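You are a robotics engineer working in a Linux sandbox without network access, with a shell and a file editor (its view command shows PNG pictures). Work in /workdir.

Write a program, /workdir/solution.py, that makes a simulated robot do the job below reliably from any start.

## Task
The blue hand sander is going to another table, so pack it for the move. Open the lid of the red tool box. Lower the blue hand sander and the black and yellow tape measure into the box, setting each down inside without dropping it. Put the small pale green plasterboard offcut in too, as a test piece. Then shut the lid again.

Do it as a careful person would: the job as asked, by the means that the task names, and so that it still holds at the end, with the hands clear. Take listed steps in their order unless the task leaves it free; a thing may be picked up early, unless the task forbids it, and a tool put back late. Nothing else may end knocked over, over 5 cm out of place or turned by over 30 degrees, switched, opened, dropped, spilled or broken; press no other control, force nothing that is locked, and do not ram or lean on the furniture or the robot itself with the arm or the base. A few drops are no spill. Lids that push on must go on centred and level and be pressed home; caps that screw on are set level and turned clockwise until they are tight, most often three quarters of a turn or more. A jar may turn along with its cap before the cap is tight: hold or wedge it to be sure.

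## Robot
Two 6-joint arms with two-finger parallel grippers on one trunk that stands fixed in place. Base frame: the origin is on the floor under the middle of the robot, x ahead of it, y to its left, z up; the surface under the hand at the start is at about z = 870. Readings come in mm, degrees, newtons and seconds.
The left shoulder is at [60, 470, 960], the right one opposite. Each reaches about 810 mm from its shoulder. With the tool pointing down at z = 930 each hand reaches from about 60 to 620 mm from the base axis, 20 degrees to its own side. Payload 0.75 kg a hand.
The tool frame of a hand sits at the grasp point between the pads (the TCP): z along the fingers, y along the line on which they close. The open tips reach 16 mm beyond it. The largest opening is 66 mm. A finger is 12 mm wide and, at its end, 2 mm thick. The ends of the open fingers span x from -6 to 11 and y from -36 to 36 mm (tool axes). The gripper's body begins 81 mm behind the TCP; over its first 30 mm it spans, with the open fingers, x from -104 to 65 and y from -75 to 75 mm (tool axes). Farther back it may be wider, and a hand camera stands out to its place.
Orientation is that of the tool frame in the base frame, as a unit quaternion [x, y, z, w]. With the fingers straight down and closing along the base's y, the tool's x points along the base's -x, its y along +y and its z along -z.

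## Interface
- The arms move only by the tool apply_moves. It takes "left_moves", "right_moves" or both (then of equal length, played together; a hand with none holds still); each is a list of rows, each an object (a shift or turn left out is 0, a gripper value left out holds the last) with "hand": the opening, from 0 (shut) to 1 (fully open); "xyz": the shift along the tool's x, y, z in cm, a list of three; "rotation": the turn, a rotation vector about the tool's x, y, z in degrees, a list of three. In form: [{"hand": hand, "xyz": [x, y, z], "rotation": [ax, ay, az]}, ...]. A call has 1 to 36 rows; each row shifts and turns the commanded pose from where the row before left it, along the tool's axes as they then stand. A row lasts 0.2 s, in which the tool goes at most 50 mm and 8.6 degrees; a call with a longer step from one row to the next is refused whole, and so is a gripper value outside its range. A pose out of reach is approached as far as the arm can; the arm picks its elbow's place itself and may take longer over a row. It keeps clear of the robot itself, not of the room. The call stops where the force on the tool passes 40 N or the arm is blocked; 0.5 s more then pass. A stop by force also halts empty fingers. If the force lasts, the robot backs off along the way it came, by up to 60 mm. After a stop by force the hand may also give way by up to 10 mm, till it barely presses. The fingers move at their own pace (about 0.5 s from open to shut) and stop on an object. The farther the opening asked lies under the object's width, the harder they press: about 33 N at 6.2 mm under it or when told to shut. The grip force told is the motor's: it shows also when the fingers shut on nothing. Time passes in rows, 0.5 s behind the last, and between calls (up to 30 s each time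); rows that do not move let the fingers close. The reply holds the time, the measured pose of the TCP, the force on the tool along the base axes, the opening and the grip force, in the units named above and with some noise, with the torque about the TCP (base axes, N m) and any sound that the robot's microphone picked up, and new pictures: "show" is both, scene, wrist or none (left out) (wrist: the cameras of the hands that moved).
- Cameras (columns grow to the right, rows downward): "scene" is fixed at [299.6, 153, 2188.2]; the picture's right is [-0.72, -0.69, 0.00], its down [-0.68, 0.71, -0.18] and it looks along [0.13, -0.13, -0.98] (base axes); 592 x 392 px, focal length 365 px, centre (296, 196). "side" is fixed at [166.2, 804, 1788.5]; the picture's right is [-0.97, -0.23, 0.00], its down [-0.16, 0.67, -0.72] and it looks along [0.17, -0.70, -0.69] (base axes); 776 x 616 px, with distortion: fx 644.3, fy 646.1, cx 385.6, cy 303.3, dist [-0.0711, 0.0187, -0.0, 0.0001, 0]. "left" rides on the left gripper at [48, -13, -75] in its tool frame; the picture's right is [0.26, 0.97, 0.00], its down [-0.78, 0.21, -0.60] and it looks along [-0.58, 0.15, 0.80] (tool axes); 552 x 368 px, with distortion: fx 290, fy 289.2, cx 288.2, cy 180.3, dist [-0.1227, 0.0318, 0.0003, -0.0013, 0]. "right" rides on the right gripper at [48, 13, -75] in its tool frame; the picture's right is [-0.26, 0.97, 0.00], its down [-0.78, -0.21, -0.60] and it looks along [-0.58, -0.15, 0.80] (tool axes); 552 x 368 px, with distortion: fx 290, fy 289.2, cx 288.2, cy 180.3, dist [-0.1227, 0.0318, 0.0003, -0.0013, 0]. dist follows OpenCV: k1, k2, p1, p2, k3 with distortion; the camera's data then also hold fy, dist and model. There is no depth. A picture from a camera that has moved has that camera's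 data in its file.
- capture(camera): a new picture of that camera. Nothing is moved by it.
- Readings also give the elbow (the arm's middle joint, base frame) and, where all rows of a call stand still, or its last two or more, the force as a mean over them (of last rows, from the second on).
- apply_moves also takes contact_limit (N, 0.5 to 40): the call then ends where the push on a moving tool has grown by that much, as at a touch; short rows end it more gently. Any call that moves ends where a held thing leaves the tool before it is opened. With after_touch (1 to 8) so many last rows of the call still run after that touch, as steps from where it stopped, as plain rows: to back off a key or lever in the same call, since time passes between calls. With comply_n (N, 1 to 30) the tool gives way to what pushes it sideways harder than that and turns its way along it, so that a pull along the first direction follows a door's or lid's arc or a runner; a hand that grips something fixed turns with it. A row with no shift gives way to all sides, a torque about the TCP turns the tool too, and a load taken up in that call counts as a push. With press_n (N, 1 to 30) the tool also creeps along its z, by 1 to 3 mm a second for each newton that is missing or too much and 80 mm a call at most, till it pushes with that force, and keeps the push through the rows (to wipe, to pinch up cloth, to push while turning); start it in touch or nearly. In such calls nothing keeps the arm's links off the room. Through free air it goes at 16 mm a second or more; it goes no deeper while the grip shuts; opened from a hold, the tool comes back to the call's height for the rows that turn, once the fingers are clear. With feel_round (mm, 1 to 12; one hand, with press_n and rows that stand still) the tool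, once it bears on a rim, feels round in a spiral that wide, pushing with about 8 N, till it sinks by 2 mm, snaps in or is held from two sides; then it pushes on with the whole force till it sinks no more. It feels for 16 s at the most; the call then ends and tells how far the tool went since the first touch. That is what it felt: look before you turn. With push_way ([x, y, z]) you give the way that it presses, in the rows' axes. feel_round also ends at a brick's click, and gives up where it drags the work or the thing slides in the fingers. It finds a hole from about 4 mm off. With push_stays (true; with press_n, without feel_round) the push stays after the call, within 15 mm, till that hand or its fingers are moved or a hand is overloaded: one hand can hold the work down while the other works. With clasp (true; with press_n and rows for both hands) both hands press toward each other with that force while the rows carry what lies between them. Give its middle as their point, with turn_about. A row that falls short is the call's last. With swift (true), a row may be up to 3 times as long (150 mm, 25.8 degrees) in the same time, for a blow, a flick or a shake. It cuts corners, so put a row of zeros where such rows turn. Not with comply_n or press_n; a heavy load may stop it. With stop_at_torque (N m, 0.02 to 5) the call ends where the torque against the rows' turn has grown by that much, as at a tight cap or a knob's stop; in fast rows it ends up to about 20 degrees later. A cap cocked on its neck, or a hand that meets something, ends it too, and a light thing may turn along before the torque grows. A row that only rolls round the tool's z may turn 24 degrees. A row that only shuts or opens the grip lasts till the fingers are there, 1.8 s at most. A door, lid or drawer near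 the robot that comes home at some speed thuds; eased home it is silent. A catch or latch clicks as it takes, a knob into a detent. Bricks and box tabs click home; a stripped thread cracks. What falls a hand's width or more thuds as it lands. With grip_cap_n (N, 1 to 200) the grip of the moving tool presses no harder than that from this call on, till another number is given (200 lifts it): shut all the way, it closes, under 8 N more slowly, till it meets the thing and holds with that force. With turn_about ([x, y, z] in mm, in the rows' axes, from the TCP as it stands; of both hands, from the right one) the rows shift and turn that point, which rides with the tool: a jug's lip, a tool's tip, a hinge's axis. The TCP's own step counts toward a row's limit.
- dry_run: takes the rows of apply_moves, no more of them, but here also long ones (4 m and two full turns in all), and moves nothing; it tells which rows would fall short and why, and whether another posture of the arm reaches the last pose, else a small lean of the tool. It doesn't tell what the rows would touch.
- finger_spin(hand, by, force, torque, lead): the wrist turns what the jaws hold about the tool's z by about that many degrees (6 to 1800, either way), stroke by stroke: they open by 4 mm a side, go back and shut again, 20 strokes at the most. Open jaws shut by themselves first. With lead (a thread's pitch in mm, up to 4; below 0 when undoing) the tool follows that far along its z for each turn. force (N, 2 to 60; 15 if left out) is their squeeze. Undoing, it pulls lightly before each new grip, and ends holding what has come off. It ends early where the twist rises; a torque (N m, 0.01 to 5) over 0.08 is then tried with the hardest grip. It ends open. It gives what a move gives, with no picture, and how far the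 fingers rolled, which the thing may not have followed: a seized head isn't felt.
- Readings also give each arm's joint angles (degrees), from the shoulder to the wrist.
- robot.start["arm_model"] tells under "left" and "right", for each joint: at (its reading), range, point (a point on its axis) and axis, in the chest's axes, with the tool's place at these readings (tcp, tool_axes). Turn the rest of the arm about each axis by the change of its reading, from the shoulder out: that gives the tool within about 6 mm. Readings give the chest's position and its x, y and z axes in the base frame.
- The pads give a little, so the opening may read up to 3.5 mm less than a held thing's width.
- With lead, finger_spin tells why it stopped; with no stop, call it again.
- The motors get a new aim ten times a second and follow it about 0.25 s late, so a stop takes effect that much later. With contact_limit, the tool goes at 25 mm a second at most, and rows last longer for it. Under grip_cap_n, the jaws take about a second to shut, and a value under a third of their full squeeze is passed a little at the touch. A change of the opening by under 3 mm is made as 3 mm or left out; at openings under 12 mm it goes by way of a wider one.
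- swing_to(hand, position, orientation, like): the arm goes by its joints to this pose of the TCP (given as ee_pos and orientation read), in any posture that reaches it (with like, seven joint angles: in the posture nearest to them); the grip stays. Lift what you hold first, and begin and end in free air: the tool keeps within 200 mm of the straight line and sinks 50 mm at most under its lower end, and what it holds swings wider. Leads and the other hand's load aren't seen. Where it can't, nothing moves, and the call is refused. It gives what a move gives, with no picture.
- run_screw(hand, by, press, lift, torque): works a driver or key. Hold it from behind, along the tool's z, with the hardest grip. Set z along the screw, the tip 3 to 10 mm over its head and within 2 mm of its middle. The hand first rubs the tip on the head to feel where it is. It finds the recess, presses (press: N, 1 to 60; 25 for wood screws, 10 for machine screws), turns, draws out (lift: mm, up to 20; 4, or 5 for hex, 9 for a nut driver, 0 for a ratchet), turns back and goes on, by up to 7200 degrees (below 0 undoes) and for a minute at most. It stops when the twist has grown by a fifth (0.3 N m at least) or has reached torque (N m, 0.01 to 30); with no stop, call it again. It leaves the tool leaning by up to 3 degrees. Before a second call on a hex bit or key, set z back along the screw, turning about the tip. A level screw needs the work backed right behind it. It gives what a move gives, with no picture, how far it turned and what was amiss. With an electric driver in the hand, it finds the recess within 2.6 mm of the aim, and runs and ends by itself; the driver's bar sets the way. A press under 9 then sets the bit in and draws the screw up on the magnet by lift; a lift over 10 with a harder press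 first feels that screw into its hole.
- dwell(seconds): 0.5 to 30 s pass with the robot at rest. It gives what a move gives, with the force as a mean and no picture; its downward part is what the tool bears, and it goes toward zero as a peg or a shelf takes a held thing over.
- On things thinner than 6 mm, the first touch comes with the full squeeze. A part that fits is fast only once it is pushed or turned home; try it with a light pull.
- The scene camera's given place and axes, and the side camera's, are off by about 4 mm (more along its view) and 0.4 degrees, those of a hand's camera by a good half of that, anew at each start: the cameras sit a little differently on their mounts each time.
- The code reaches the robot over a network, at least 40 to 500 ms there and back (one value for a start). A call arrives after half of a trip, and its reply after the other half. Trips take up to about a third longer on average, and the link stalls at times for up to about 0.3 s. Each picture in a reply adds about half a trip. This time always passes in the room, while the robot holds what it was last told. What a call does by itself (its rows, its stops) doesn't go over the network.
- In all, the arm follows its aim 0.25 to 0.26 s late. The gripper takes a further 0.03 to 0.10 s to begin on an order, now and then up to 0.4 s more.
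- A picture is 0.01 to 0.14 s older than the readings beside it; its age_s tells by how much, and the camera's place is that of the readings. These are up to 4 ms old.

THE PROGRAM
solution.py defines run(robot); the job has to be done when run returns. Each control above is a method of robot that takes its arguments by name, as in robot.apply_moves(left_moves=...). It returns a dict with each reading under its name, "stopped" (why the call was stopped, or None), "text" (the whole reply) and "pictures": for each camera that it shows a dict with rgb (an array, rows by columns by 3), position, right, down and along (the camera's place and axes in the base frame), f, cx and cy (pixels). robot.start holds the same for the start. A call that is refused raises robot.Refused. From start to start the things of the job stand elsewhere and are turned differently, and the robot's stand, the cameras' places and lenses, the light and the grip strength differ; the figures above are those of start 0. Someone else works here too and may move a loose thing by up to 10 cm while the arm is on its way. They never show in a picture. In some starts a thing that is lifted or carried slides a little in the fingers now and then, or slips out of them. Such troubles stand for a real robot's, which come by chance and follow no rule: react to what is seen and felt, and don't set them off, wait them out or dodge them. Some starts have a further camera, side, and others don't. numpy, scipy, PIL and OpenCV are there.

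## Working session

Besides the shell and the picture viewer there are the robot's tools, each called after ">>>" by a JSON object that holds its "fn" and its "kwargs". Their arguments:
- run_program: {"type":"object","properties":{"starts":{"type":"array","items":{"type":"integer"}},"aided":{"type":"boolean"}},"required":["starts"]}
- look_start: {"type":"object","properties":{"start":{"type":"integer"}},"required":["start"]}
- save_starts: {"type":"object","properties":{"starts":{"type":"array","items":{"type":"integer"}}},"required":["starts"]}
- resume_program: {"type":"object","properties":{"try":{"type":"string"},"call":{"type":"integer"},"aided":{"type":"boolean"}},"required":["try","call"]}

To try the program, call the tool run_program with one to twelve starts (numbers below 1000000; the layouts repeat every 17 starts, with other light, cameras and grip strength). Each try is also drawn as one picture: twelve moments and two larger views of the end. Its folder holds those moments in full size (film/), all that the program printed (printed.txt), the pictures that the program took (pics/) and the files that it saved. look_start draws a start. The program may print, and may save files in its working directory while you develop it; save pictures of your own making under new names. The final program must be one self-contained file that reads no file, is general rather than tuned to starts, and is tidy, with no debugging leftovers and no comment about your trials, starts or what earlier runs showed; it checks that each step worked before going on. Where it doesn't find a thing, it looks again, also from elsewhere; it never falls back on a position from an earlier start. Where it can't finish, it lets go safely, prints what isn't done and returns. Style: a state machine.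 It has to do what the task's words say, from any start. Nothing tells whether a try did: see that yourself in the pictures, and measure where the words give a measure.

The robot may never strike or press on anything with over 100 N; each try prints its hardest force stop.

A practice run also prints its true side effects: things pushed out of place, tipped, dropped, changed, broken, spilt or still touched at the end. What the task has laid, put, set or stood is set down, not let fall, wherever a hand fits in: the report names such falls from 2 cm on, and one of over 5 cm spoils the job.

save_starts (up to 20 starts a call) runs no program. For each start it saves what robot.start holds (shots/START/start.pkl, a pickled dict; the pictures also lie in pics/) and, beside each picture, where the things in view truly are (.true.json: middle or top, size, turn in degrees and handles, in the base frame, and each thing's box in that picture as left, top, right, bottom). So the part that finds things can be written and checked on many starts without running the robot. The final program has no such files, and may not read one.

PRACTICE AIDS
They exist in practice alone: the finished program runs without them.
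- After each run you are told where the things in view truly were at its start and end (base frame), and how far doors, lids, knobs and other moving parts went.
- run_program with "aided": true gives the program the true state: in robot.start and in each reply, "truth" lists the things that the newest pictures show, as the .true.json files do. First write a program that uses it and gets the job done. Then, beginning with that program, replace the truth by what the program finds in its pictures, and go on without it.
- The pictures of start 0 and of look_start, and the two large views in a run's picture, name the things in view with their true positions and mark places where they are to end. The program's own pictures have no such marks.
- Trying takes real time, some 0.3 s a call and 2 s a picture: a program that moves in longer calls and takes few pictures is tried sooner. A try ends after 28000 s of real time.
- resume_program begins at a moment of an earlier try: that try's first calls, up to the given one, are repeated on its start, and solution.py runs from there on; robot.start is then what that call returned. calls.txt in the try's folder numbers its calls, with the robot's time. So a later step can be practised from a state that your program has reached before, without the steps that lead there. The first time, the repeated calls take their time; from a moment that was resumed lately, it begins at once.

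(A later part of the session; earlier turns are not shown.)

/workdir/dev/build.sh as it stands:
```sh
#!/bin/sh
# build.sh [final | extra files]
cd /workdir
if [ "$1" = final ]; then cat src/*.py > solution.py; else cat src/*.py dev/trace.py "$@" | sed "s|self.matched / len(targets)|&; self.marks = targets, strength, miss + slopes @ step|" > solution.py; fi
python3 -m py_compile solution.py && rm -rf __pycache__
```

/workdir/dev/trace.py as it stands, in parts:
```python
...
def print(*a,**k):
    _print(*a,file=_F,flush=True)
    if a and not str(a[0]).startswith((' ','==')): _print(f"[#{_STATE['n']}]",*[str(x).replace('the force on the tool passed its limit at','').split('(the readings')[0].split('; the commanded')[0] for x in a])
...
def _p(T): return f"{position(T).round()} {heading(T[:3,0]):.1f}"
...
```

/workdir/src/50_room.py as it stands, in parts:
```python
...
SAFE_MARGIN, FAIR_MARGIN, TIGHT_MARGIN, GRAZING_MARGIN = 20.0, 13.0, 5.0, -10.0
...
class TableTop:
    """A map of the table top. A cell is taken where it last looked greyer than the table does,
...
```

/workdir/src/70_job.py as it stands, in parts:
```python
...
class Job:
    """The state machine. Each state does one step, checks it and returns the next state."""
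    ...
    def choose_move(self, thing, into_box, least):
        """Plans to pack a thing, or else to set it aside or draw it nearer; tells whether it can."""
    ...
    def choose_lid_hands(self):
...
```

```bash
cd /workdir && dev/build.sh
```

```text
(no output)
```

>>> {"fn": "run_program", "kwargs": {"starts": [190,142,197,198,199,201,202,204,205,206,207,208], "aided": true}}

```text
start 190: the program ran to its end; ended at 397 s after 203 calls; force stops 0; side effects: none; picture: runs/045_start190/film.png
truly, at the start (base frame, mm): fitter's tool box lid middle [419.0, 10.0, 1037.0], turned to -0.0 degrees (shut 0.0, open 105.0); hand sander middle [449.0, 328.0, 911.0], turned -174.0 degrees; fitter's tool box middle [420.0, 10.0, 931.0], turned -82.0 degrees; tape measure middle [335.0, -369.0, 903.0], turned -72.0 degrees; plasterboard offcut middle [672.0, -339.0, 880.0], turned -68.0 degrees; steel pipe middle [527.0, 522.0, 902.0], turned -90.0 degrees
truly, at the end (base frame, mm): fitter's tool box lid middle [434.0, 13.0, 1037.0], turned to -0.0 degrees (shut 0.0, open 105.0); hand sander middle [391.0, 94.0, 915.0], turned 100.0 degrees; fitter's tool box middle [435.0, 13.0, 931.0], turned -80.0 degrees; tape measure middle [480.0, -12.0, 907.0], turned -126.0 degrees; plasterboard offcut middle [442.0, -101.0, 880.0], turned 54.0 degrees; steel pipe middle [527.0, 522.0, 902.0], turned -90.0 degrees
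truly, parts that move: fitter's tool box lid turns from 0 (shut) to 105 (open) degrees: -0 at the start, -0 to 105 on the way, -0 at the end
[#203] the sander, the tape measure and the offcut are in the box, and its lid is shut
rss 161 drag raise_lid pick set_down pick set_down pick set_down take_open_lid finish t=396.4

start 142: the program ran to its end; ended at 417 s after 226 calls; force stops 0; side effects: none; picture: runs/045_start142/film.png
truly, at the start (base frame, mm): fitter's tool box lid middle [469.0, -70.0, 1037.0], turned to -0.0 degrees (shut 0.0, open 105.0); hand sander middle [442.0, 225.0, 911.0], turned -16.0 degrees; fitter's tool box middle [470.0, -70.0, 931.0], turned -90.0 degrees; tape measure middle [442.0, -454.0, 903.0], turned -83.0 degrees; plasterboard offcut middle [639.0, -328.0, 880.0], turned -7.0 degrees; steel pipe middle [527.0, 472.0, 902.0], turned -90.0 degrees
truly, at the end (base frame, mm): fitter's tool box lid middle [477.0, -72.0, 1037.0], turned to -0.0 degrees (shut 0.0, open 105.0); hand sander middle [443.0, 4.0, 915.0], turned -91.0 degrees; fitter's tool box middle [478.0, -72.0, 931.0], turned -91.0 degrees; tape measure middle [516.0, -111.0, 907.0], turned 44.0 degrees; plasterboard offcut middle [463.0, -191.0, 880.0], turned 44.0 degrees; steel pipe middle [527.0, 472.0, 902.0], turned -90.0 degrees
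truly, parts that move: fitter's tool box lid turns from 0 (shut) to 105 (open) degrees: -0 at the start, -0 to 105 on the way, -0 at the end
[#226] the sander, the tape measure and the offcut are in the box, and its lid is shut
rss 169 drag raise_lid pick set_down pick set_down pick set_down take_open_lid finish t=416.7

start 197: the program ran to its end; ended at 404 s after 213 calls; force stops 0; side effects: none; picture: runs/045_start197/film.png
truly, at the start (base frame, mm): fitter's tool box lid middle [437.0, -44.0, 1037.0], turned to -0.0 degrees (shut 0.0, open 105.0); hand sander middle [500.0, 284.0, 911.0], turned -50.0 degrees; fitter's tool box middle [438.0, -44.0, 931.0], turned -102.0 degrees; tape measure middle [400.0, -341.0, 903.0], turned 55.0 degrees; plasterboard offcut middle [651.0, -441.0, 880.0], turned 75.0 degrees; steel pipe middle [577.0, 472.0, 902.0], turned -90.0 degrees
truly, at the end (base frame, mm): fitter's tool box lid middle [450.0, -42.0, 1037.0], turned to -0.0 degrees (shut 0.0, open 105.0); hand sander middle [435.0, 45.0, 915.0], turned -102.0 degrees; fitter's tool box middle [451.0, -42.0, 931.0], turned -102.0 degrees; tape measure middle [486.0, -79.0, 907.0], turned 33.0 degrees; plasterboard offcut middle [421.0, -155.0, 880.0], turned -131.0 degrees; steel pipe middle [577.0, 472.0, 902.0], turned -90.0 degrees
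truly, parts that move: fitter's tool box lid turns from 0 (shut) to 105 (open) degrees: -0 at the start, -0 to 105 on the way, -0 at the end
[#213] the sander, the tape measure and the offcut are in the box, and its lid is shut
rss 162 drag raise_lid pick set_down pick set_down pick set_down take_open_lid finish t=403.2

start 198: the program ran to its end; ended at 381 s after 243 calls; force stops 0; side effects: none; picture: runs/045_start198/film.png
truly, at the start (base frame, mm): fitter's tool box lid middle [393.0, -76.0, 1037.0], turned to -0.0 degrees (shut 0.0, open 105.0); hand sander middle [454.0, 261.0, 911.0], turned -109.0 degrees; fitter's tool box middle [394.0, -76.0, 931.0], turned -91.0 degrees; tape measure middle [309.0, -413.0, 903.0], turned 26.0 degrees; plasterboard offcut middle [644.0, -341.0, 880.0], turned -130.0 degrees; steel pipe middle [477.0, 472.0, 902.0], turned -90.0 degrees
truly, at the end (base frame, mm): fitter's tool box lid middle [415.0, -68.0, 1037.0], turned to -0.0 degrees (shut 0.0, open 105.0); hand sander middle [390.0, 18.0, 915.0], turned -92.0 degrees; fitter's tool box middle [416.0, -68.0, 931.0], turned -92.0 degrees; tape measure middle [453.0, -97.0, 907.0], turned 41.0 degrees; plasterboard offcut middle [402.0, -183.0, 880.0], turned -124.0 degrees; steel pipe middle [477.0, 472.0, 902.0], turned -90.0 degrees
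truly, parts that move: fitter's tool box lid turns from 0 (shut) to 105 (open) degrees: -0 at the start, -0 to 105 on the way, -0 at the end
[#180] slid True q0.69 m78 x[ 0.  -2.5 -8.3 -0.7 -0.3  0. ]
[#243] the sander, the tape measure and the offcut are in the box, and its lid is shut
rss 168 pick set_down raise_lid pick set_down pick set_down pick set_down take_open_lid finish t=381.2

start 199: the program ran to its end; ended at 377 s after 235 calls; force stops 0; side effects: none; picture: runs/045_start199/film.png
truly, at the start (base frame, mm): fitter's tool box lid middle [415.0, 44.0, 1037.0], turned to -0.0 degrees (shut 0.0, open 105.0); hand sander middle [475.0, 380.0, 911.0], turned -119.0 degrees; fitter's tool box middle [416.0, 44.0, 931.0], turned -84.0 degrees; tape measure middle [438.0, -367.0, 903.0], turned -114.0 degrees; plasterboard offcut middle [614.0, -282.0, 880.0], turned -144.0 degrees; steel pipe middle [527.0, 572.0, 902.0], turned -90.0 degrees
truly, at the end (base frame, mm): fitter's tool box lid middle [417.0, 46.0, 1037.0], turned to -0.0 degrees (shut 0.0, open 105.0); hand sander middle [373.0, 131.0, 915.0], turned 97.0 degrees; fitter's tool box middle [418.0, 47.0, 931.0], turned -83.0 degrees; plasterboard offcut middle [413.0, -66.0, 880.0], turned -127.0 degrees; steel pipe middle [527.0, 572.0, 902.0], turned -90.0 degrees
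truly, parts that move: fitter's tool box lid turns from 0 (shut) to 105 (open) degrees: -0 at the start, -0 to 105 on the way, -0 at the end
[#235] the sander, the tape measure and the offcut are in the box, and its lid is shut
rss 185 pick set_down raise_lid pick set_down pick set_down pick set_down take_open_lid finish t=376.5

start 201: the program ran to its end; ended at 431 s after 262 calls; force stops 0; side effects: none; picture: runs/045_start201/film.png
truly, at the start (base frame, mm): fitter's tool box lid middle [385.0, -16.0, 1037.0], turned to -0.0 degrees (shut 0.0, open 105.0); hand sander middle [480.0, 327.0, 911.0], turned -92.0 degrees; fitter's tool box middle [386.0, -16.0, 931.0], turned -97.0 degrees; tape measure middle [501.0, -391.0, 903.0], turned -118.0 degrees; plasterboard offcut middle [665.0, -495.0, 880.0], turned 116.0 degrees; steel pipe middle [527.0, 472.0, 902.0], turned -90.0 degrees
truly, at the end (base frame, mm): fitter's tool box lid middle [388.0, -19.0, 1037.0], turned to -0.0 degrees (shut 0.0, open 105.0); hand sander middle [361.0, 73.0, 915.0], turned -99.0 degrees; fitter's tool box middle [389.0, -19.0, 931.0], turned -99.0 degrees; tape measure middle [418.0, -52.0, 907.0], turned -146.0 degrees; plasterboard offcut middle [351.0, -135.0, 880.0], turned -130.0 degrees; steel pipe middle [527.0, 472.0, 902.0], turned -90.0 degrees
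truly, parts that move: fitter's tool box lid turns from 0 (shut) to 105 (open) degrees: -0 at the start, -0 to 105 on the way, -0 at the end
[#165] pick: the plasterboard offcut has moved
[#262] the sander, the tape measure and the offcut are in the box, and its lid is shut
rss 180 pick set_down raise_lid pick set_down pick set_down pick recover pick set_down take_open_lid finish t=430.5

start 202: the program ran to its end; ended at 330 s after 198 calls; force stops 0; side effects: none; picture: runs/045_start202/film.png
truly, at the start (base frame, mm): fitter's tool box lid middle [379.0, 0.0, 1037.0], turned to -0.0 degrees (shut 0.0, open 105.0); hand sander middle [466.0, 328.0, 911.0], turned 75.0 degrees; fitter's tool box middle [380.0, 0.0, 931.0], turned -101.0 degrees; tape measure middle [357.0, -301.0, 903.0], turned -163.0 degrees; plasterboard offcut middle [592.0, -334.0, 880.0], turned -178.0 degrees; steel pipe middle [527.0, 522.0, 902.0], turned -90.0 degrees
truly, at the end (base frame, mm): fitter's tool box lid middle [389.0, 14.0, 1037.0], turned to -0.0 degrees (shut 0.0, open 105.0); hand sander middle [372.0, 108.0, 915.0], turned 80.0 degrees; fitter's tool box middle [390.0, 14.0, 931.0], turned -100.0 degrees; tape measure middle [421.0, -26.0, 907.0], turned -146.0 degrees; plasterboard offcut middle [357.0, -96.0, 880.0], turned -147.0 degrees; steel pipe middle [527.0, 522.0, 902.0], turned -90.0 degrees
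truly, parts that move: fitter's tool box lid turns from 0 (shut) to 105 (open) degrees: -0 at the start, -0 to 105 on the way, -0 at the end
[#198] the sander, the tape measure and the offcut are in the box, and its lid is shut
rss 159 raise_lid pick set_down pick set_down pick set_down take_open_lid finish t=329.7

start 204: the program ran to its end; ended at 395 s after 211 calls; force stops 0; side effects: none; picture: runs/045_start204/film.png
truly, at the start (base frame, mm): fitter's tool box lid middle [464.0, -23.0, 1037.0], turned to -0.0 degrees (shut 0.0, open 105.0); hand sander middle [462.0, 330.0, 911.0], turned -107.0 degrees; fitter's tool box middle [465.0, -23.0, 931.0], turned -109.0 degrees; tape measure middle [443.0, -432.0, 903.0], turned -113.0 degrees; plasterboard offcut middle [655.0, -442.0, 880.0], turned -29.0 degrees; steel pipe middle [577.0, 522.0, 902.0], turned -90.0 degrees
truly, at the end (base frame, mm): fitter's tool box lid middle [469.0, -22.0, 1037.0], turned to -0.0 degrees (shut 0.0, open 105.0); hand sander middle [464.0, 70.0, 915.0], turned -110.0 degrees; fitter's tool box middle [470.0, -22.0, 931.0], turned -110.0 degrees; tape measure middle [502.0, -59.0, 907.0], turned -156.0 degrees; steel pipe middle [577.0, 522.0, 902.0], turned -90.0 degrees
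truly, parts that move: fitter's tool box lid turns from 0 (shut) to 105 (open) degrees: -0 at the start, -0 to 105 on the way, -0 at the end
[#211] the sander, the tape measure and the offcut are in the box, and its lid is shut
rss 164 raise_lid pick set_down pick set_down pick set_down take_open_lid finish t=394.1

start 205: the program ran to its end; ended at 395 s after 257 calls; force stops 0; side effects: none; picture: runs/045_start205/film.png
truly, at the start (base frame, mm): fitter's tool box lid middle [448.0, 41.0, 1037.0], turned to -0.0 degrees (shut 0.0, open 105.0); hand sander middle [462.0, 420.0, 911.0], turned 142.0 degrees; fitter's tool box middle [449.0, 41.0, 931.0], turned -85.0 degrees; tape measure middle [538.0, -342.0, 903.0], turned 75.0 degrees; plasterboard offcut middle [643.0, -345.0, 880.0], turned -106.0 degrees; steel pipe middle [527.0, 572.0, 902.0], turned -90.0 degrees
truly, at the end (base frame, mm): fitter's tool box lid middle [459.0, 45.0, 1037.0], turned to -0.0 degrees (shut 0.0, open 105.0); hand sander middle [419.0, 129.0, 915.0], turned 97.0 degrees; fitter's tool box middle [460.0, 45.0, 931.0], turned -83.0 degrees; tape measure middle [499.0, 15.0, 907.0], turned 65.0 degrees; plasterboard offcut middle [461.0, -71.0, 880.0], turned 52.0 degrees; steel pipe middle [527.0, 572.0, 902.0], turned -90.0 degrees
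truly, parts that move: fitter's tool box lid turns from 0 (shut) to 105 (open) degrees: -0 at the start, -0 to 105 on the way, -0 at the end
[#163] pick: the plasterboard offcut has moved
[#257] the sander, the tape measure and the offcut are in the box, and its lid is shut
rss 163 pick set_down raise_lid pick set_down pick set_down pick recover pick set_down take_open_lid finish t=394.7

start 206: the program ran to its end; ended at 420 s after 231 calls; force stops 0; side effects: none; picture: runs/045_start206/film.png
truly, at the start (base frame, mm): fitter's tool box lid middle [418.0, -46.0, 1037.0], turned to -0.0 degrees (shut 0.0, open 105.0); hand sander middle [390.0, 271.0, 911.0], turned 173.0 degrees; fitter's tool box middle [419.0, -46.0, 931.0], turned -91.0 degrees; tape measure middle [502.0, -336.0, 903.0], turned 57.0 degrees; plasterboard offcut middle [617.0, -373.0, 880.0], turned 143.0 degrees; steel pipe middle [527.0, 522.0, 902.0], turned -90.0 degrees
truly, at the end (base frame, mm): fitter's tool box lid middle [430.0, -47.0, 1037.0], turned to -0.0 degrees (shut 0.0, open 105.0); hand sander middle [400.0, 42.0, 915.0], turned 88.0 degrees; fitter's tool box middle [431.0, -47.0, 931.0], turned -92.0 degrees; tape measure middle [469.0, -87.0, 907.0], turned 41.0 degrees; plasterboard offcut middle [413.0, -165.0, 880.0], turned -124.0 degrees; steel pipe middle [527.0, 522.0, 902.0], turned -90.0 degrees
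truly, parts that move: fitter's tool box lid turns from 0 (shut) to 105 (open) degrees: -0 at the start, -0 to 105 on the way, -0 at the end
[#231] the sander, the tape measure and the offcut are in the box, and its lid is shut
rss 159 raise_lid pick set_down pick set_down pick set_down pick set_down take_open_lid finish t=419.6

start 207: the program ran to its end; ended at 373 s after 217 calls; force stops 0; side effects: none; picture: runs/045_start207/film.png
truly, at the start (base frame, mm): fitter's tool box lid middle [419.0, 10.0, 1037.0], turned to -0.0 degrees (shut 0.0, open 105.0); hand sander middle [449.0, 328.0, 911.0], turned -174.0 degrees; fitter's tool box middle [420.0, 10.0, 931.0], turned -82.0 degrees; tape measure middle [335.0, -369.0, 903.0], turned -72.0 degrees; plasterboard offcut middle [672.0, -339.0, 880.0], turned -68.0 degrees; steel pipe middle [527.0, 522.0, 902.0], turned -90.0 degrees
truly, at the end (base frame, mm): fitter's tool box lid middle [433.0, 10.0, 1037.0], turned to -0.0 degrees (shut 0.0, open 105.0); hand sander middle [391.0, 94.0, 915.0], turned 100.0 degrees; fitter's tool box middle [434.0, 11.0, 931.0], turned -81.0 degrees; tape measure middle [476.0, -13.0, 907.0], turned 54.0 degrees; plasterboard offcut middle [436.0, -104.0, 880.0], turned 53.0 degrees; steel pipe middle [527.0, 522.0, 902.0], turned -90.0 degrees
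truly, parts that move: fitter's tool box lid turns from 0 (shut) to 105 (open) degrees: -0 at the start, -0 to 105 on the way, -0 at the end
[#217] the sander, the tape measure and the offcut are in the box, and its lid is shut
rss 160 drag raise_lid pick set_down pick set_down pick set_down take_open_lid finish t=372.7

start 208: the program ran to its end; ended at 359 s after 235 calls; force stops 0; side effects: none; picture: runs/045_start208/film.png
truly, at the start (base frame, mm): fitter's tool box lid middle [411.0, -89.0, 1037.0], turned to -0.0 degrees (shut 0.0, open 105.0); hand sander middle [391.0, 343.0, 911.0], turned -21.0 degrees; fitter's tool box middle [412.0, -89.0, 931.0], turned -87.0 degrees; tape measure middle [383.0, -456.0, 903.0], turned -154.0 degrees; plasterboard offcut middle [624.0, -307.0, 880.0], turned -107.0 degrees; steel pipe middle [527.0, 472.0, 902.0], turned -90.0 degrees
truly, at the end (base frame, mm): fitter's tool box lid middle [414.0, -85.0, 1037.0], turned to -0.0 degrees (shut 0.0, open 105.0); hand sander middle [380.0, -2.0, 915.0], turned -87.0 degrees; fitter's tool box middle [415.0, -85.0, 931.0], turned -87.0 degrees; tape measure middle [455.0, -109.0, 907.0], turned -133.0 degrees; plasterboard offcut middle [404.0, -205.0, 880.0], turned -117.0 degrees; steel pipe middle [527.0, 472.0, 902.0], turned -90.0 degrees
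truly, parts that move: fitter's tool box lid turns from 0 (shut) to 105 (open) degrees: -0 at the start, -0 to 105 on the way, -0 at the end
[#235] the sander, the tape measure and the offcut are in the box, and its lid is shut
rss 164 pick set_down raise_lid pick set_down pick set_down pick set_down take_open_lid finish t=358.7
```

```bash
cd /workdir && python dev/audit.py 'runs/045*' 2>&1 | tail -40; cat dev/trace.py; ls dev/x*.py; cat dev/x8.py
```

```text
12 runs; box shift [12. 17. 23.]


# ==== DEV ONLY ====
import pickle, traceback, functools
np.set_printoptions(suppress=True,linewidth=200,precision=1)
_LOG=[]; _STATE={'n':0}; _F=open('trace.txt','w'); _print=print
def print(*a,**k):
    _print(*a,file=_F,flush=True)
    if a and not str(a[0]).startswith((' ','==')): _print(f"[#{_STATE['n']}]",*[str(x).replace('the force on the tool passed its limit at','').split('(the readings')[0].split('; the commanded')[0] for x in a])
class _Robot:
    def __init__(s,r): s._r=r; s.start=r.start; s.Refused=r.Refused
    def __getattr__(s,n):
        f=getattr(s._r,n)
        def g(**k):
            r=f(**k); _STATE['n']+=1; _STATE['t']=r.get('clock',_STATE.get('t',0)); _STATE['last']=r
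            _LOG.append((n,k,r)); return r
        return g
def _wrap(cls,name,after):
    f=getattr(cls,name)
    @functools.wraps(f)
    def g(s,*a,**k):
        try: r=f(s,*a,**k)
        except BaseException as e:
            after(s,e,*a,**k); raise
        after(s,r,*a,**k); return r
    setattr(cls,name,g)
def _sent(a,r,rows,**k):
    rep=_STATE['last']; import sys
    fr=sys._getframe(2); names=[]
    while fr and len(names)<3:
        if fr.f_code.co_name not in('g','move','push','send'): names.append(fr.f_code.co_name)
        fr=fr.f_back
    heard=[l for l in a.report.split('\n') if l.startswith('heard')]
    print(f"   #{_STATE['n']} t{_STATE['t']:.0f} {a.side[0]} {'<'.join(n for n in names[:2] if n!='run')} n{len(rows)} p{position(a.pose()).round()} e{position(a.pose())-position(a.goal)} r{length(rotation(a.goal@inverse(a.pose()))):.1f} lag{position(a.reading)[2]-position(a.command)[2]:.1f} g{a.gap} F{np.round(rep[a.side+'_wrist_force']).astype(int)}",*heard)
_wrap(Arm,'send',_sent)
_wrap(Arm,'calibrate',lambda a,r,T: print('  calibrated',a.side,a.shoulder-SHOULDERS[a.side],a.joint_errors,_STATE.get('q')))
def _p(T): return f"{position(T).round()} {heading(T[:3,0]):.1f}"
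_wrap(Job,'find_box',lambda j,r,*v: print(f"  #{_STATE['n']} box",r,j.box and _p(j.box.pose),j.box and round(j.box.angle,1),_STATE.get('q')))
_wrap(Job,'find_thing',lambda j,r,t,v: print('  ',t.name,r,t.pose is not None and _p(t.pose),t.packed))
_wrap(Job,'sight',lambda j,r,a,t: print(f"  #{_STATE['n']} sight",r,_p(t.pose),_STATE.get('q')))
_wrap(Job,'box_as_seen',lambda j,r,a: print(f"  #{_STATE['n']} seen",r if isinstance(r,BaseException) else (_p(r.pose),round(r.angle,1)),_STATE.get('q')))
_wrap(Job,'load_has_slid',lambda j,r: print(f"  #{_STATE['n']} load" if r is False else 'slid',r,_STATE.get('q')))
_VIEWS={}
def _fitted(f,r,view,model,*a):
    import sys
    key=getattr(sys._getframe(2).f_locals.get('self'),'name','box')
    if id(view) not in _VIEWS: _dump()
    d=_VIEWS.setdefault(id(view),(_STATE['n'],view,{}))[2]
    if key not in d or f.matched>d[key].matched: d[key]=f
    _STATE['q']=f'q{d[key].quality:.2f} m{d[key].matched:.0f} x{d[key].x}'
_wrap(Fit,'__init__',_fitted)
def _dump():
    for n,view,d in _VIEWS.values():
        im=view.rgb.astype(np.uint8); im[view.hidden>0]//=2
        for f in d.values():
            if f.quality>0:
                for (u,v),s,m in zip(*f.marks): cv2.circle(im,(int(round(u)),int(round(v))),0 if view.doubt==FIXED_CAMERA_DOUBT else 1,(0,255,0) if s>.5 and abs(m)<1.3 else (255,0,255),-1)
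        cv2.imwrite(f'fit{n:03d}.png',im[:,:,::-1])
    _VIEWS.clear()
def _mv(j,r,t,ib,least):
    if r is not True: print('  no move for',t.name,ib,least); return
    T=t.pose@j.grasp
    print('  move',t.name,ib,least,'tilt',round(float(np.degrees(np.arccos(np.clip(-T[2,2],-1,1))))),'joints',joints_of(j.arm.shoulder,T).round(),'pull' if j.pull is not None else 'spot',j.pull if j.pull is not None else _p((inverse(j.box.pose) if ib else np.eye(4))@j.spot))
_wrap(Job,'choose_move',_mv)
def _announce(name):
    f=getattr(Job,name)
    @functools.wraps(f)
    def g(s):
        print(f"== {name} #{_STATE['n']}"); _LOG.append(('state',name,None))
        if name in _HOOKS: _HOOKS[name](s)
        return f(s)
    setattr(Job,name,g)
_HOOKS={}
for _n in 'survey calibrate decide raise_lid prop_lid swing_open take_open_lid lower_lid ease_shut approach pick carry set_down drag recover finish give_up'.split(): _announce(_n)
def run(robot):
    try: Job(_Robot(robot)).run()
    except SystemExit: print('EXIT')
    except Exception: print(traceback.format_exc())
    finally: import resource; _print('rss',resource.getrusage(0).ru_maxrss//1000,' '.join(k for m,k,_ in _LOG if m=='state' and k not in('decide','survey','approach','carry','prop_lid','swing_open','lower_lid','ease_shut','calibrate')),f"t={_STATE.get('t')}"); _dump(); pickle.dump((robot.start,_LOG),open('log.pkl','wb'))
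dev/x1.py
dev/x2.py
dev/x3.py
dev/x4.py
dev/x5.py
dev/x6.py
dev/x7.py
dev/x8.py

# probe the depth at the handle; open and shut only
def _take(self):
    arm = self.lifter
    self.held_box = self.box_as_seen(arm)
    grip = self.held_box.lid() @ self.handle_grip
    self.travel(arm, grip @ shift(-80 * Z))
    arm.grip(HANDLE_GAP)
    arm.move(grip @ shift(-50 * Z))
    arm.move(grip @ shift(-25 * Z), step=10)
    arm.settle(4)
    arm.push(grip, step=10)
    a=arm.above(grip); out=[(round(a,1),round(arm.upward_force))]
    for d in (2,5,8,11,14):
        arm.push(shift(-max(a + d, 0) * Z) @ grip); out.append((round(arm.above(grip),1),round(arm.upward_force)))
    arm.relax(); out.append((round(arm.above(grip),1),round(arm.upward_force)))
    arm.grip(0)
    print('probe',arm.side,round(self.held_box.angle),' '.join(f'{z}/{f}' for z,f in out),arm.gap)
    if not 16 < arm.gap < 32:
        raise Setback("the hand missed the lid's handle")
    self.lid_holders.add(arm)
    arm.goal = arm.pose()
    self.handle_hold = inverse(self.held_box.lid()) @ arm.goal
Job.take_handle=_take
def _decide(self):
    self.choose_lid_hands()
    if self.box.angle==Box.OPEN: self.was_open=True; return self.take_open_lid
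    return self.finish if getattr(self,'was_open',0) else self.raise_lid
Job.decide=_decide
```

```bash
cd /workdir && cat > dev/x9.py <<'EOF'

# set the sander aside twice, then stop
def _decide(self):
    self.choose_lid_hands()
    t=self.things[0]
    if t.shifts==0:
        m=self.table_top.taken.reshape(len(TableTop.XS),-1)[::-1,::-1]
        cv2.imwrite('map.png',cv2.resize((np.where(m==0.05,0.4,m)*255).astype(np.uint8),None,fx=3,fy=3,interpolation=cv2.INTER_NEAREST))
    if t.shifts>=2: raise SystemExit
    if not self.choose_move(t,False,TIGHT_MARGIN): print('no staging'); raise SystemExit
    print('stage',_p(self.spot))
    return self.approach
Job.decide=_decide
EOF
dev/build.sh dev/x9.py
```

```text
(no output)
```

>>> {"fn": "run_program", "kwargs": {"starts": [190,1,42,130,11,106,145,86], "aided": true}}

```text
start 190: the program ran to its end; ended at 101 s after 65 calls; force stops 0; side effects: none; picture: runs/046_start190/film.png
truly, at the start (base frame, mm): fitter's tool box lid middle [419.0, 10.0, 1037.0], turned to -0.0 degrees (shut 0.0, open 105.0); hand sander middle [449.0, 328.0, 911.0], turned -174.0 degrees; fitter's tool box middle [420.0, 10.0, 931.0], turned -82.0 degrees; tape measure middle [335.0, -369.0, 903.0], turned -72.0 degrees; plasterboard offcut middle [672.0, -339.0, 880.0], turned -68.0 degrees; steel pipe middle [527.0, 522.0, 902.0], turned -90.0 degrees
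truly, at the end (base frame, mm): fitter's tool box lid middle [419.0, 10.0, 1037.0], turned to -0.0 degrees (shut 0.0, open 105.0); hand sander middle [497.0, 402.0, 914.0], turned -179.0 degrees; fitter's tool box middle [420.0, 10.0, 931.0], turned -82.0 degrees; tape measure middle [335.0, -369.0, 903.0], turned -72.0 degrees; plasterboard offcut middle [672.0, -339.0, 880.0], turned -68.0 degrees; steel pipe middle [527.0, 522.0, 902.0], turned -90.0 degrees
truly, parts that move: fitter's tool box lid turns from 0 (shut) to 105 (open) degrees: -0 at the start, -0 to -0 on the way, -0 at the end
[#9] stage [470. 400. 870.] 180.0
[#39] stage [500. 400. 870.] 180.0
[#65] EXIT
rss 142 pick set_down pick set_down t=100.1

start 1: the program ran to its end; ended at 118 s after 75 calls; force stops 0; side effects: none; picture: runs/046_start1/film.png
truly, at the start (base frame, mm): fitter's tool box lid middle [448.0, 41.0, 1037.0], turned to -0.0 degrees (shut 0.0, open 105.0); hand sander middle [462.0, 420.0, 911.0], turned 142.0 degrees; fitter's tool box middle [449.0, 41.0, 931.0], turned -85.0 degrees; tape measure middle [538.0, -342.0, 903.0], turned 75.0 degrees; plasterboard offcut middle [643.0, -345.0, 880.0], turned -106.0 degrees; steel pipe middle [527.0, 572.0, 902.0], turned -90.0 degrees
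truly, at the end (base frame, mm): fitter's tool box lid middle [448.0, 41.0, 1037.0], turned to -0.0 degrees (shut 0.0, open 105.0); hand sander middle [514.0, 457.0, 914.0], turned -180.0 degrees; fitter's tool box middle [449.0, 41.0, 931.0], turned -85.0 degrees; tape measure middle [538.0, -342.0, 903.0], turned 75.0 degrees; plasterboard offcut middle [643.0, -345.0, 880.0], turned -106.0 degrees; steel pipe middle [527.0, 572.0, 902.0], turned -90.0 degrees
truly, parts that move: fitter's tool box lid turns from 0 (shut) to 105 (open) degrees: -0 at the start, -0 to -0 on the way, -0 at the end
[#9] stage [500. 460. 870.] 180.0
[#37] stage [470. 430. 870.] 180.0
[#39] approach: the hand sander is not where it was expected
[#47] stage [500. 460. 870.] 180.0
[#75] EXIT
rss 141 pick set_down recover pick set_down t=116.9

start 42: the program ran to its end; ended at 101 s after 64 calls; force stops 0; side effects: none; picture: runs/046_start42/film.png
truly, at the start (base frame, mm): fitter's tool box lid middle [401.0, -1.0, 1037.0], turned to -0.0 degrees (shut 0.0, open 105.0); hand sander middle [395.0, 401.0, 911.0], turned -62.0 degrees; fitter's tool box middle [402.0, -1.0, 931.0], turned -81.0 degrees; tape measure middle [493.0, -399.0, 903.0], turned -18.0 degrees; plasterboard offcut middle [654.0, -355.0, 880.0], turned -46.0 degrees; steel pipe middle [527.0, 572.0, 902.0], turned -90.0 degrees
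truly, at the end (base frame, mm): fitter's tool box lid middle [401.0, -1.0, 1037.0], turned to -0.0 degrees (shut 0.0, open 105.0); hand sander middle [411.0, 372.0, 911.0], turned 1.0 degrees; fitter's tool box middle [402.0, -1.0, 931.0], turned -81.0 degrees; tape measure middle [493.0, -399.0, 903.0], turned -18.0 degrees; plasterboard offcut middle [654.0, -355.0, 880.0], turned -46.0 degrees; steel pipe middle [527.0, 572.0, 902.0], turned -90.0 degrees
truly, parts that move: fitter's tool box lid turns from 0 (shut) to 105 (open) degrees: -0 at the start, -0 to -0 on the way, -0 at the end
[#9] stage [500. 400. 870.] 0.0
[#36] stage [470. 400. 870.] 30.0
[#64] EXIT
rss 141 pick set_down pick set_down t=100.4

start 130: the program ran to its end; ended at 106 s after 74 calls; force stops 0; side effects: none; picture: runs/046_start130/film.png
truly, at the start (base frame, mm): fitter's tool box lid middle [393.0, -76.0, 1037.0], turned to -0.0 degrees (shut 0.0, open 105.0); hand sander middle [454.0, 261.0, 911.0], turned -109.0 degrees; fitter's tool box middle [394.0, -76.0, 931.0], turned -91.0 degrees; tape measure middle [309.0, -413.0, 903.0], turned 26.0 degrees; plasterboard offcut middle [644.0, -341.0, 880.0], turned -130.0 degrees; steel pipe middle [477.0, 472.0, 902.0], turned -90.0 degrees
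truly, at the end (base frame, mm): fitter's tool box lid middle [393.0, -76.0, 1037.0], turned to -0.0 degrees (shut 0.0, open 105.0); hand sander middle [468.0, 347.0, 914.0], turned -180.0 degrees; fitter's tool box middle [394.0, -76.0, 931.0], turned -91.0 degrees; tape measure middle [309.0, -413.0, 903.0], turned 26.0 degrees; plasterboard offcut middle [644.0, -341.0, 880.0], turned -130.0 degrees; steel pipe middle [477.0, 472.0, 902.0], turned -90.0 degrees
truly, parts that move: fitter's tool box lid turns from 0 (shut) to 105 (open) degrees: -0 at the start, -0 to -0 on the way, -0 at the end
[#9] stage [440. 340. 870.] 0.0
[#11] approach: the hand sander is not where it was expected
[#19] stage [410. 340. 870.] 180.0
[#46] stage [470. 340. 870.] 180.0
[#74] EXIT
rss 141 recover pick set_down pick set_down t=105.7

start 11: the program ran to its end; ended at 141 s after 72 calls; force stops 0; side effects: none; picture: runs/046_start11/film.png
truly, at the start (base frame, mm): fitter's tool box lid middle [393.0, -76.0, 1037.0], turned to -0.0 degrees (shut 0.0, open 105.0); hand sander middle [454.0, 261.0, 911.0], turned -109.0 degrees; fitter's tool box middle [394.0, -76.0, 931.0], turned -91.0 degrees; tape measure middle [309.0, -413.0, 903.0], turned 26.0 degrees; plasterboard offcut middle [644.0, -341.0, 880.0], turned -130.0 degrees; steel pipe middle [477.0, 472.0, 902.0], turned -90.0 degrees
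truly, at the end (base frame, mm): fitter's tool box lid middle [393.0, -76.0, 1037.0], turned to -0.0 degrees (shut 0.0, open 105.0); hand sander middle [386.0, 349.0, 911.0], turned 0.0 degrees; fitter's tool box middle [394.0, -76.0, 931.0], turned -91.0 degrees; tape measure middle [309.0, -413.0, 903.0], turned 26.0 degrees; plasterboard offcut middle [644.0, -341.0, 880.0], turned -130.0 degrees; steel pipe middle [477.0, 472.0, 902.0], turned -90.0 degrees
truly, parts that move: fitter's tool box lid turns from 0 (shut) to 105 (open) degrees: -0 at the start, -0 to -0 on the way, -0 at the end
[#9] stage [380. 340. 870.] 0.0
[#11] approach: the hand sander is not where it was expected
[#19] stage [440. 310. 870.] 0.0
[#46] stage [380. 340. 870.] 0.0
[#72] EXIT
rss 143 recover pick set_down pick set_down t=140.1

start 106: the program ran to its end; ended at 85 s after 60 calls; force stops 0; side effects: none; picture: runs/046_start106/film.png
truly, at the start (base frame, mm): fitter's tool box lid middle [411.0, -89.0, 1037.0], turned to -0.0 degrees (shut 0.0, open 105.0); hand sander middle [391.0, 343.0, 911.0], turned -21.0 degrees; fitter's tool box middle [412.0, -89.0, 931.0], turned -87.0 degrees; tape measure middle [383.0, -456.0, 903.0], turned -154.0 degrees; plasterboard offcut middle [624.0, -307.0, 880.0], turned -107.0 degrees; steel pipe middle [527.0, 472.0, 902.0], turned -90.0 degrees
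truly, at the end (base frame, mm): fitter's tool box lid middle [411.0, -89.0, 1037.0], turned to -0.0 degrees (shut 0.0, open 105.0); hand sander middle [442.0, 334.0, 911.0], turned 0.0 degrees; fitter's tool box middle [412.0, -89.0, 931.0], turned -87.0 degrees; tape measure middle [383.0, -456.0, 903.0], turned -154.0 degrees; plasterboard offcut middle [624.0, -307.0, 880.0], turned -107.0 degrees; steel pipe middle [527.0, 472.0, 902.0], turned -90.0 degrees
truly, parts that move: fitter's tool box lid turns from 0 (shut) to 105 (open) degrees: -0 at the start, -0 to -0 on the way, -0 at the end
[#9] stage [500. 340. 870.] 0.0
[#34] stage [440. 340. 870.] 0.0
[#60] EXIT
rss 139 pick set_down pick set_down t=84.7

start 145: the program ran to its end; ended at 85 s after 62 calls; force stops 0; side effects: none; picture: runs/046_start145/film.png
truly, at the start (base frame, mm): fitter's tool box lid middle [370.0, -119.0, 1037.0], turned to -0.0 degrees (shut 0.0, open 105.0); hand sander middle [388.0, 211.0, 911.0], turned -172.0 degrees; fitter's tool box middle [371.0, -119.0, 931.0], turned -104.0 degrees; tape measure middle [326.0, -495.0, 903.0], turned -92.0 degrees; plasterboard offcut middle [598.0, -311.0, 880.0], turned 77.0 degrees; steel pipe middle [477.0, 472.0, 902.0], turned -90.0 degrees
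truly, at the end (base frame, mm): fitter's tool box lid middle [370.0, -119.0, 1037.0], turned to -0.0 degrees (shut 0.0, open 105.0); hand sander middle [377.0, 305.0, 911.0], turned 150.0 degrees; fitter's tool box middle [371.0, -119.0, 931.0], turned -104.0 degrees; tape measure middle [326.0, -495.0, 903.0], turned -92.0 degrees; plasterboard offcut middle [598.0, -311.0, 880.0], turned 77.0 degrees; steel pipe middle [477.0, 472.0, 902.0], turned -90.0 degrees
truly, parts that move: fitter's tool box lid turns from 0 (shut) to 105 (open) degrees: -0 at the start, -0 to -0 on the way, -0 at the end
[#9] stage [410. 280. 870.] 150.0
[#35] stage [380. 310. 870.] 150.0
[#62] EXIT
rss 140 pick set_down pick set_down t=85.1

start 86: the program ran to its end; ended at 93 s after 63 calls; force stops 0; side effects: none; picture: runs/046_start86/film.png
truly, at the start (base frame, mm): fitter's tool box lid middle [448.0, 41.0, 1037.0], turned to -0.0 degrees (shut 0.0, open 105.0); hand sander middle [462.0, 420.0, 911.0], turned 142.0 degrees; fitter's tool box middle [449.0, 41.0, 931.0], turned -85.0 degrees; tape measure middle [538.0, -342.0, 903.0], turned 75.0 degrees; plasterboard offcut middle [643.0, -345.0, 880.0], turned -106.0 degrees; steel pipe middle [527.0, 572.0, 902.0], turned -90.0 degrees
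truly, at the end (base frame, mm): fitter's tool box lid middle [448.0, 41.0, 1037.0], turned to -0.0 degrees (shut 0.0, open 105.0); hand sander middle [476.0, 430.0, 911.0], turned 180.0 degrees; fitter's tool box middle [449.0, 41.0, 931.0], turned -85.0 degrees; tape measure middle [538.0, -342.0, 903.0], turned 75.0 degrees; plasterboard offcut middle [643.0, -345.0, 880.0], turned -106.0 degrees; steel pipe middle [527.0, 572.0, 902.0], turned -90.0 degrees
truly, parts that move: fitter's tool box lid turns from 0 (shut) to 105 (open) degrees: -0 at the start, -0 to -0 on the way, -0 at the end
[#9] stage [410. 430. 870.] 180.0
[#37] stage [500. 430. 870.] 180.0
[#63] EXIT
rss 138 pick set_down pick set_down t=92.8
```

```bash
cd /workdir && dev/build.sh final && awk 'length>120{print FILENAME": "FNR}' solution.py; wc -l solution.py; diff dev/final_v1.py solution.py; python -m pyflakes solution.py 2>&1 | head; grep -n "open(\|pickle\|truth\|imwrite\|TODO\|DEV" solution.py
```

```text
1580 solution.py
169a170
>     "brown": (lambda r, g, b: np.log((r + 5) / (b + 5)), 0.20),
562a564,588
> class TableTop:
>     """A map of the table top. A cell is taken where it last looked greyer than the table does,
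>     and a little doubtful till it has been seen without glare."""
> 
>     XS, YS = range(220, 661, 10), range(-740, 741, 10)
>     CELLS = grid(XS, YS, (TABLE + 40,))
> 
>     def __init__(self):
>         self.taken = np.full(len(self.CELLS), 0.05)
> 
>     def note(self, view):
>         pixels = view.pixels(view.local(self.CELLS))
>         shown = view.shows(pixels) & (view.look_up(view.rgb, pixels)[:, 0] < 250)
>         brown = view.colour_at("brown", self.CELLS[shown])
>         self.taken[shown] = brown < np.percentile(brown, 40) - 0.1
> 
>     def share_taken(self, thing, spots):
>         """How much of the ground under and round the thing is taken by others, at each of the spots."""
>         half = thing.high[:2]
>         own = np.all(np.abs(placed(self.CELLS, inverse(thing.pose))[:, :2]) < half + 20, axis=1)
>         ground = placed(grid(*np.linspace(-half - 40, half + 40, 19).T, (0,)), spots)
>         row, column, _ = np.round((ground - self.CELLS[0]) / 10).astype(int).T
>         return (self.taken * ~own)[row * len(self.YS) + column].mean(axis=0)
> 
> 
609,616c635,638
< def spots_on_table(room, thing, side, view):
<     """Poses beside the box with their ratings. Best are those with space all round, where the
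<     view is even in brightness, as on a bare table."""
<     places = grid(range(380, 501, 30), side * np.arange(220, 581, 30), (TABLE,))
<     around = np.linspace(-1, 1, 13) * (thing.high[0] + 25)
<     patches = places[:, None] + grid(around, around, (0,))
<     doubts = [view.colour_at("black", patch).std() if view.share_shown(patch) == 1 else 0.15 for patch in patches]
<     spots = (shift(places)[:, None] @ spin(Z, np.arange(0, 360, 30))).reshape(-1, 4, 4)
---
> def spots_on_table(room, thing, side, table_top):
>     """Poses beside the box with their ratings. Best are those with bare table all round."""
>     x, y, yaw = grid(range(380, 501, 30), side * np.arange(220, 581, 30), range(0, 360, 30)).T
>     spots = shift(np.column_stack([x, y, x * 0 + TABLE])) @ spin(Z, yaw)
619c641,643
<     return spots, np.where((free > 40) & (gone > 40), 0.2 * np.minimum(free, 130) - 60 * np.repeat(doubts, 12), -np.inf)
---
>     taken = table_top.share_taken(thing, spots)
>     usable = (free > 40) & (gone > 40) & (taken < 0.12)
>     return spots, np.where(usable, 0.2 * np.minimum(free, 130) - 300 * taken, -np.inf)
932c956
<         self.box, self.scene, self.clutter, self.dead_ends = None, None, [], 0
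---
>         self.box, self.table_top, self.clutter, self.dead_ends = None, TableTop(), [], 0
964,965c988,990
<         self.scene = self.fixed_view()
<         yield self.scene
---
>         scene = self.fixed_view()
>         self.table_top.note(scene)
>         yield scene
1103c1128
<             spots = spots_on_table(open_room, thing, arm.sign, self.scene)
---
>             spots = spots_on_table(open_room, thing, arm.sign, self.table_top)
1183c1208
<         """Each hand looks at the lid, to learn where it truly is."""
---
>         """Each hand looks at the lid, to learn where it truly is; that also bares the table under its home."""
1191a1217
>             self.table_top.note(self.fixed_view())
1220a1247
>         """Grips the lid's handle as deeply as it can, with the fingertips resting on the lid."""
1230c1257,1258
<         arm.push(shift(-max(arm.above(grip) + 2, 0) * Z) @ grip)
---
>         arm.push(shift(-max(arm.above(grip) + 10, 0) * Z) @ grip, step=4)
>         arm.relax()
python3.13: No module named pyflakes
1348:    def swing_open(self):
```

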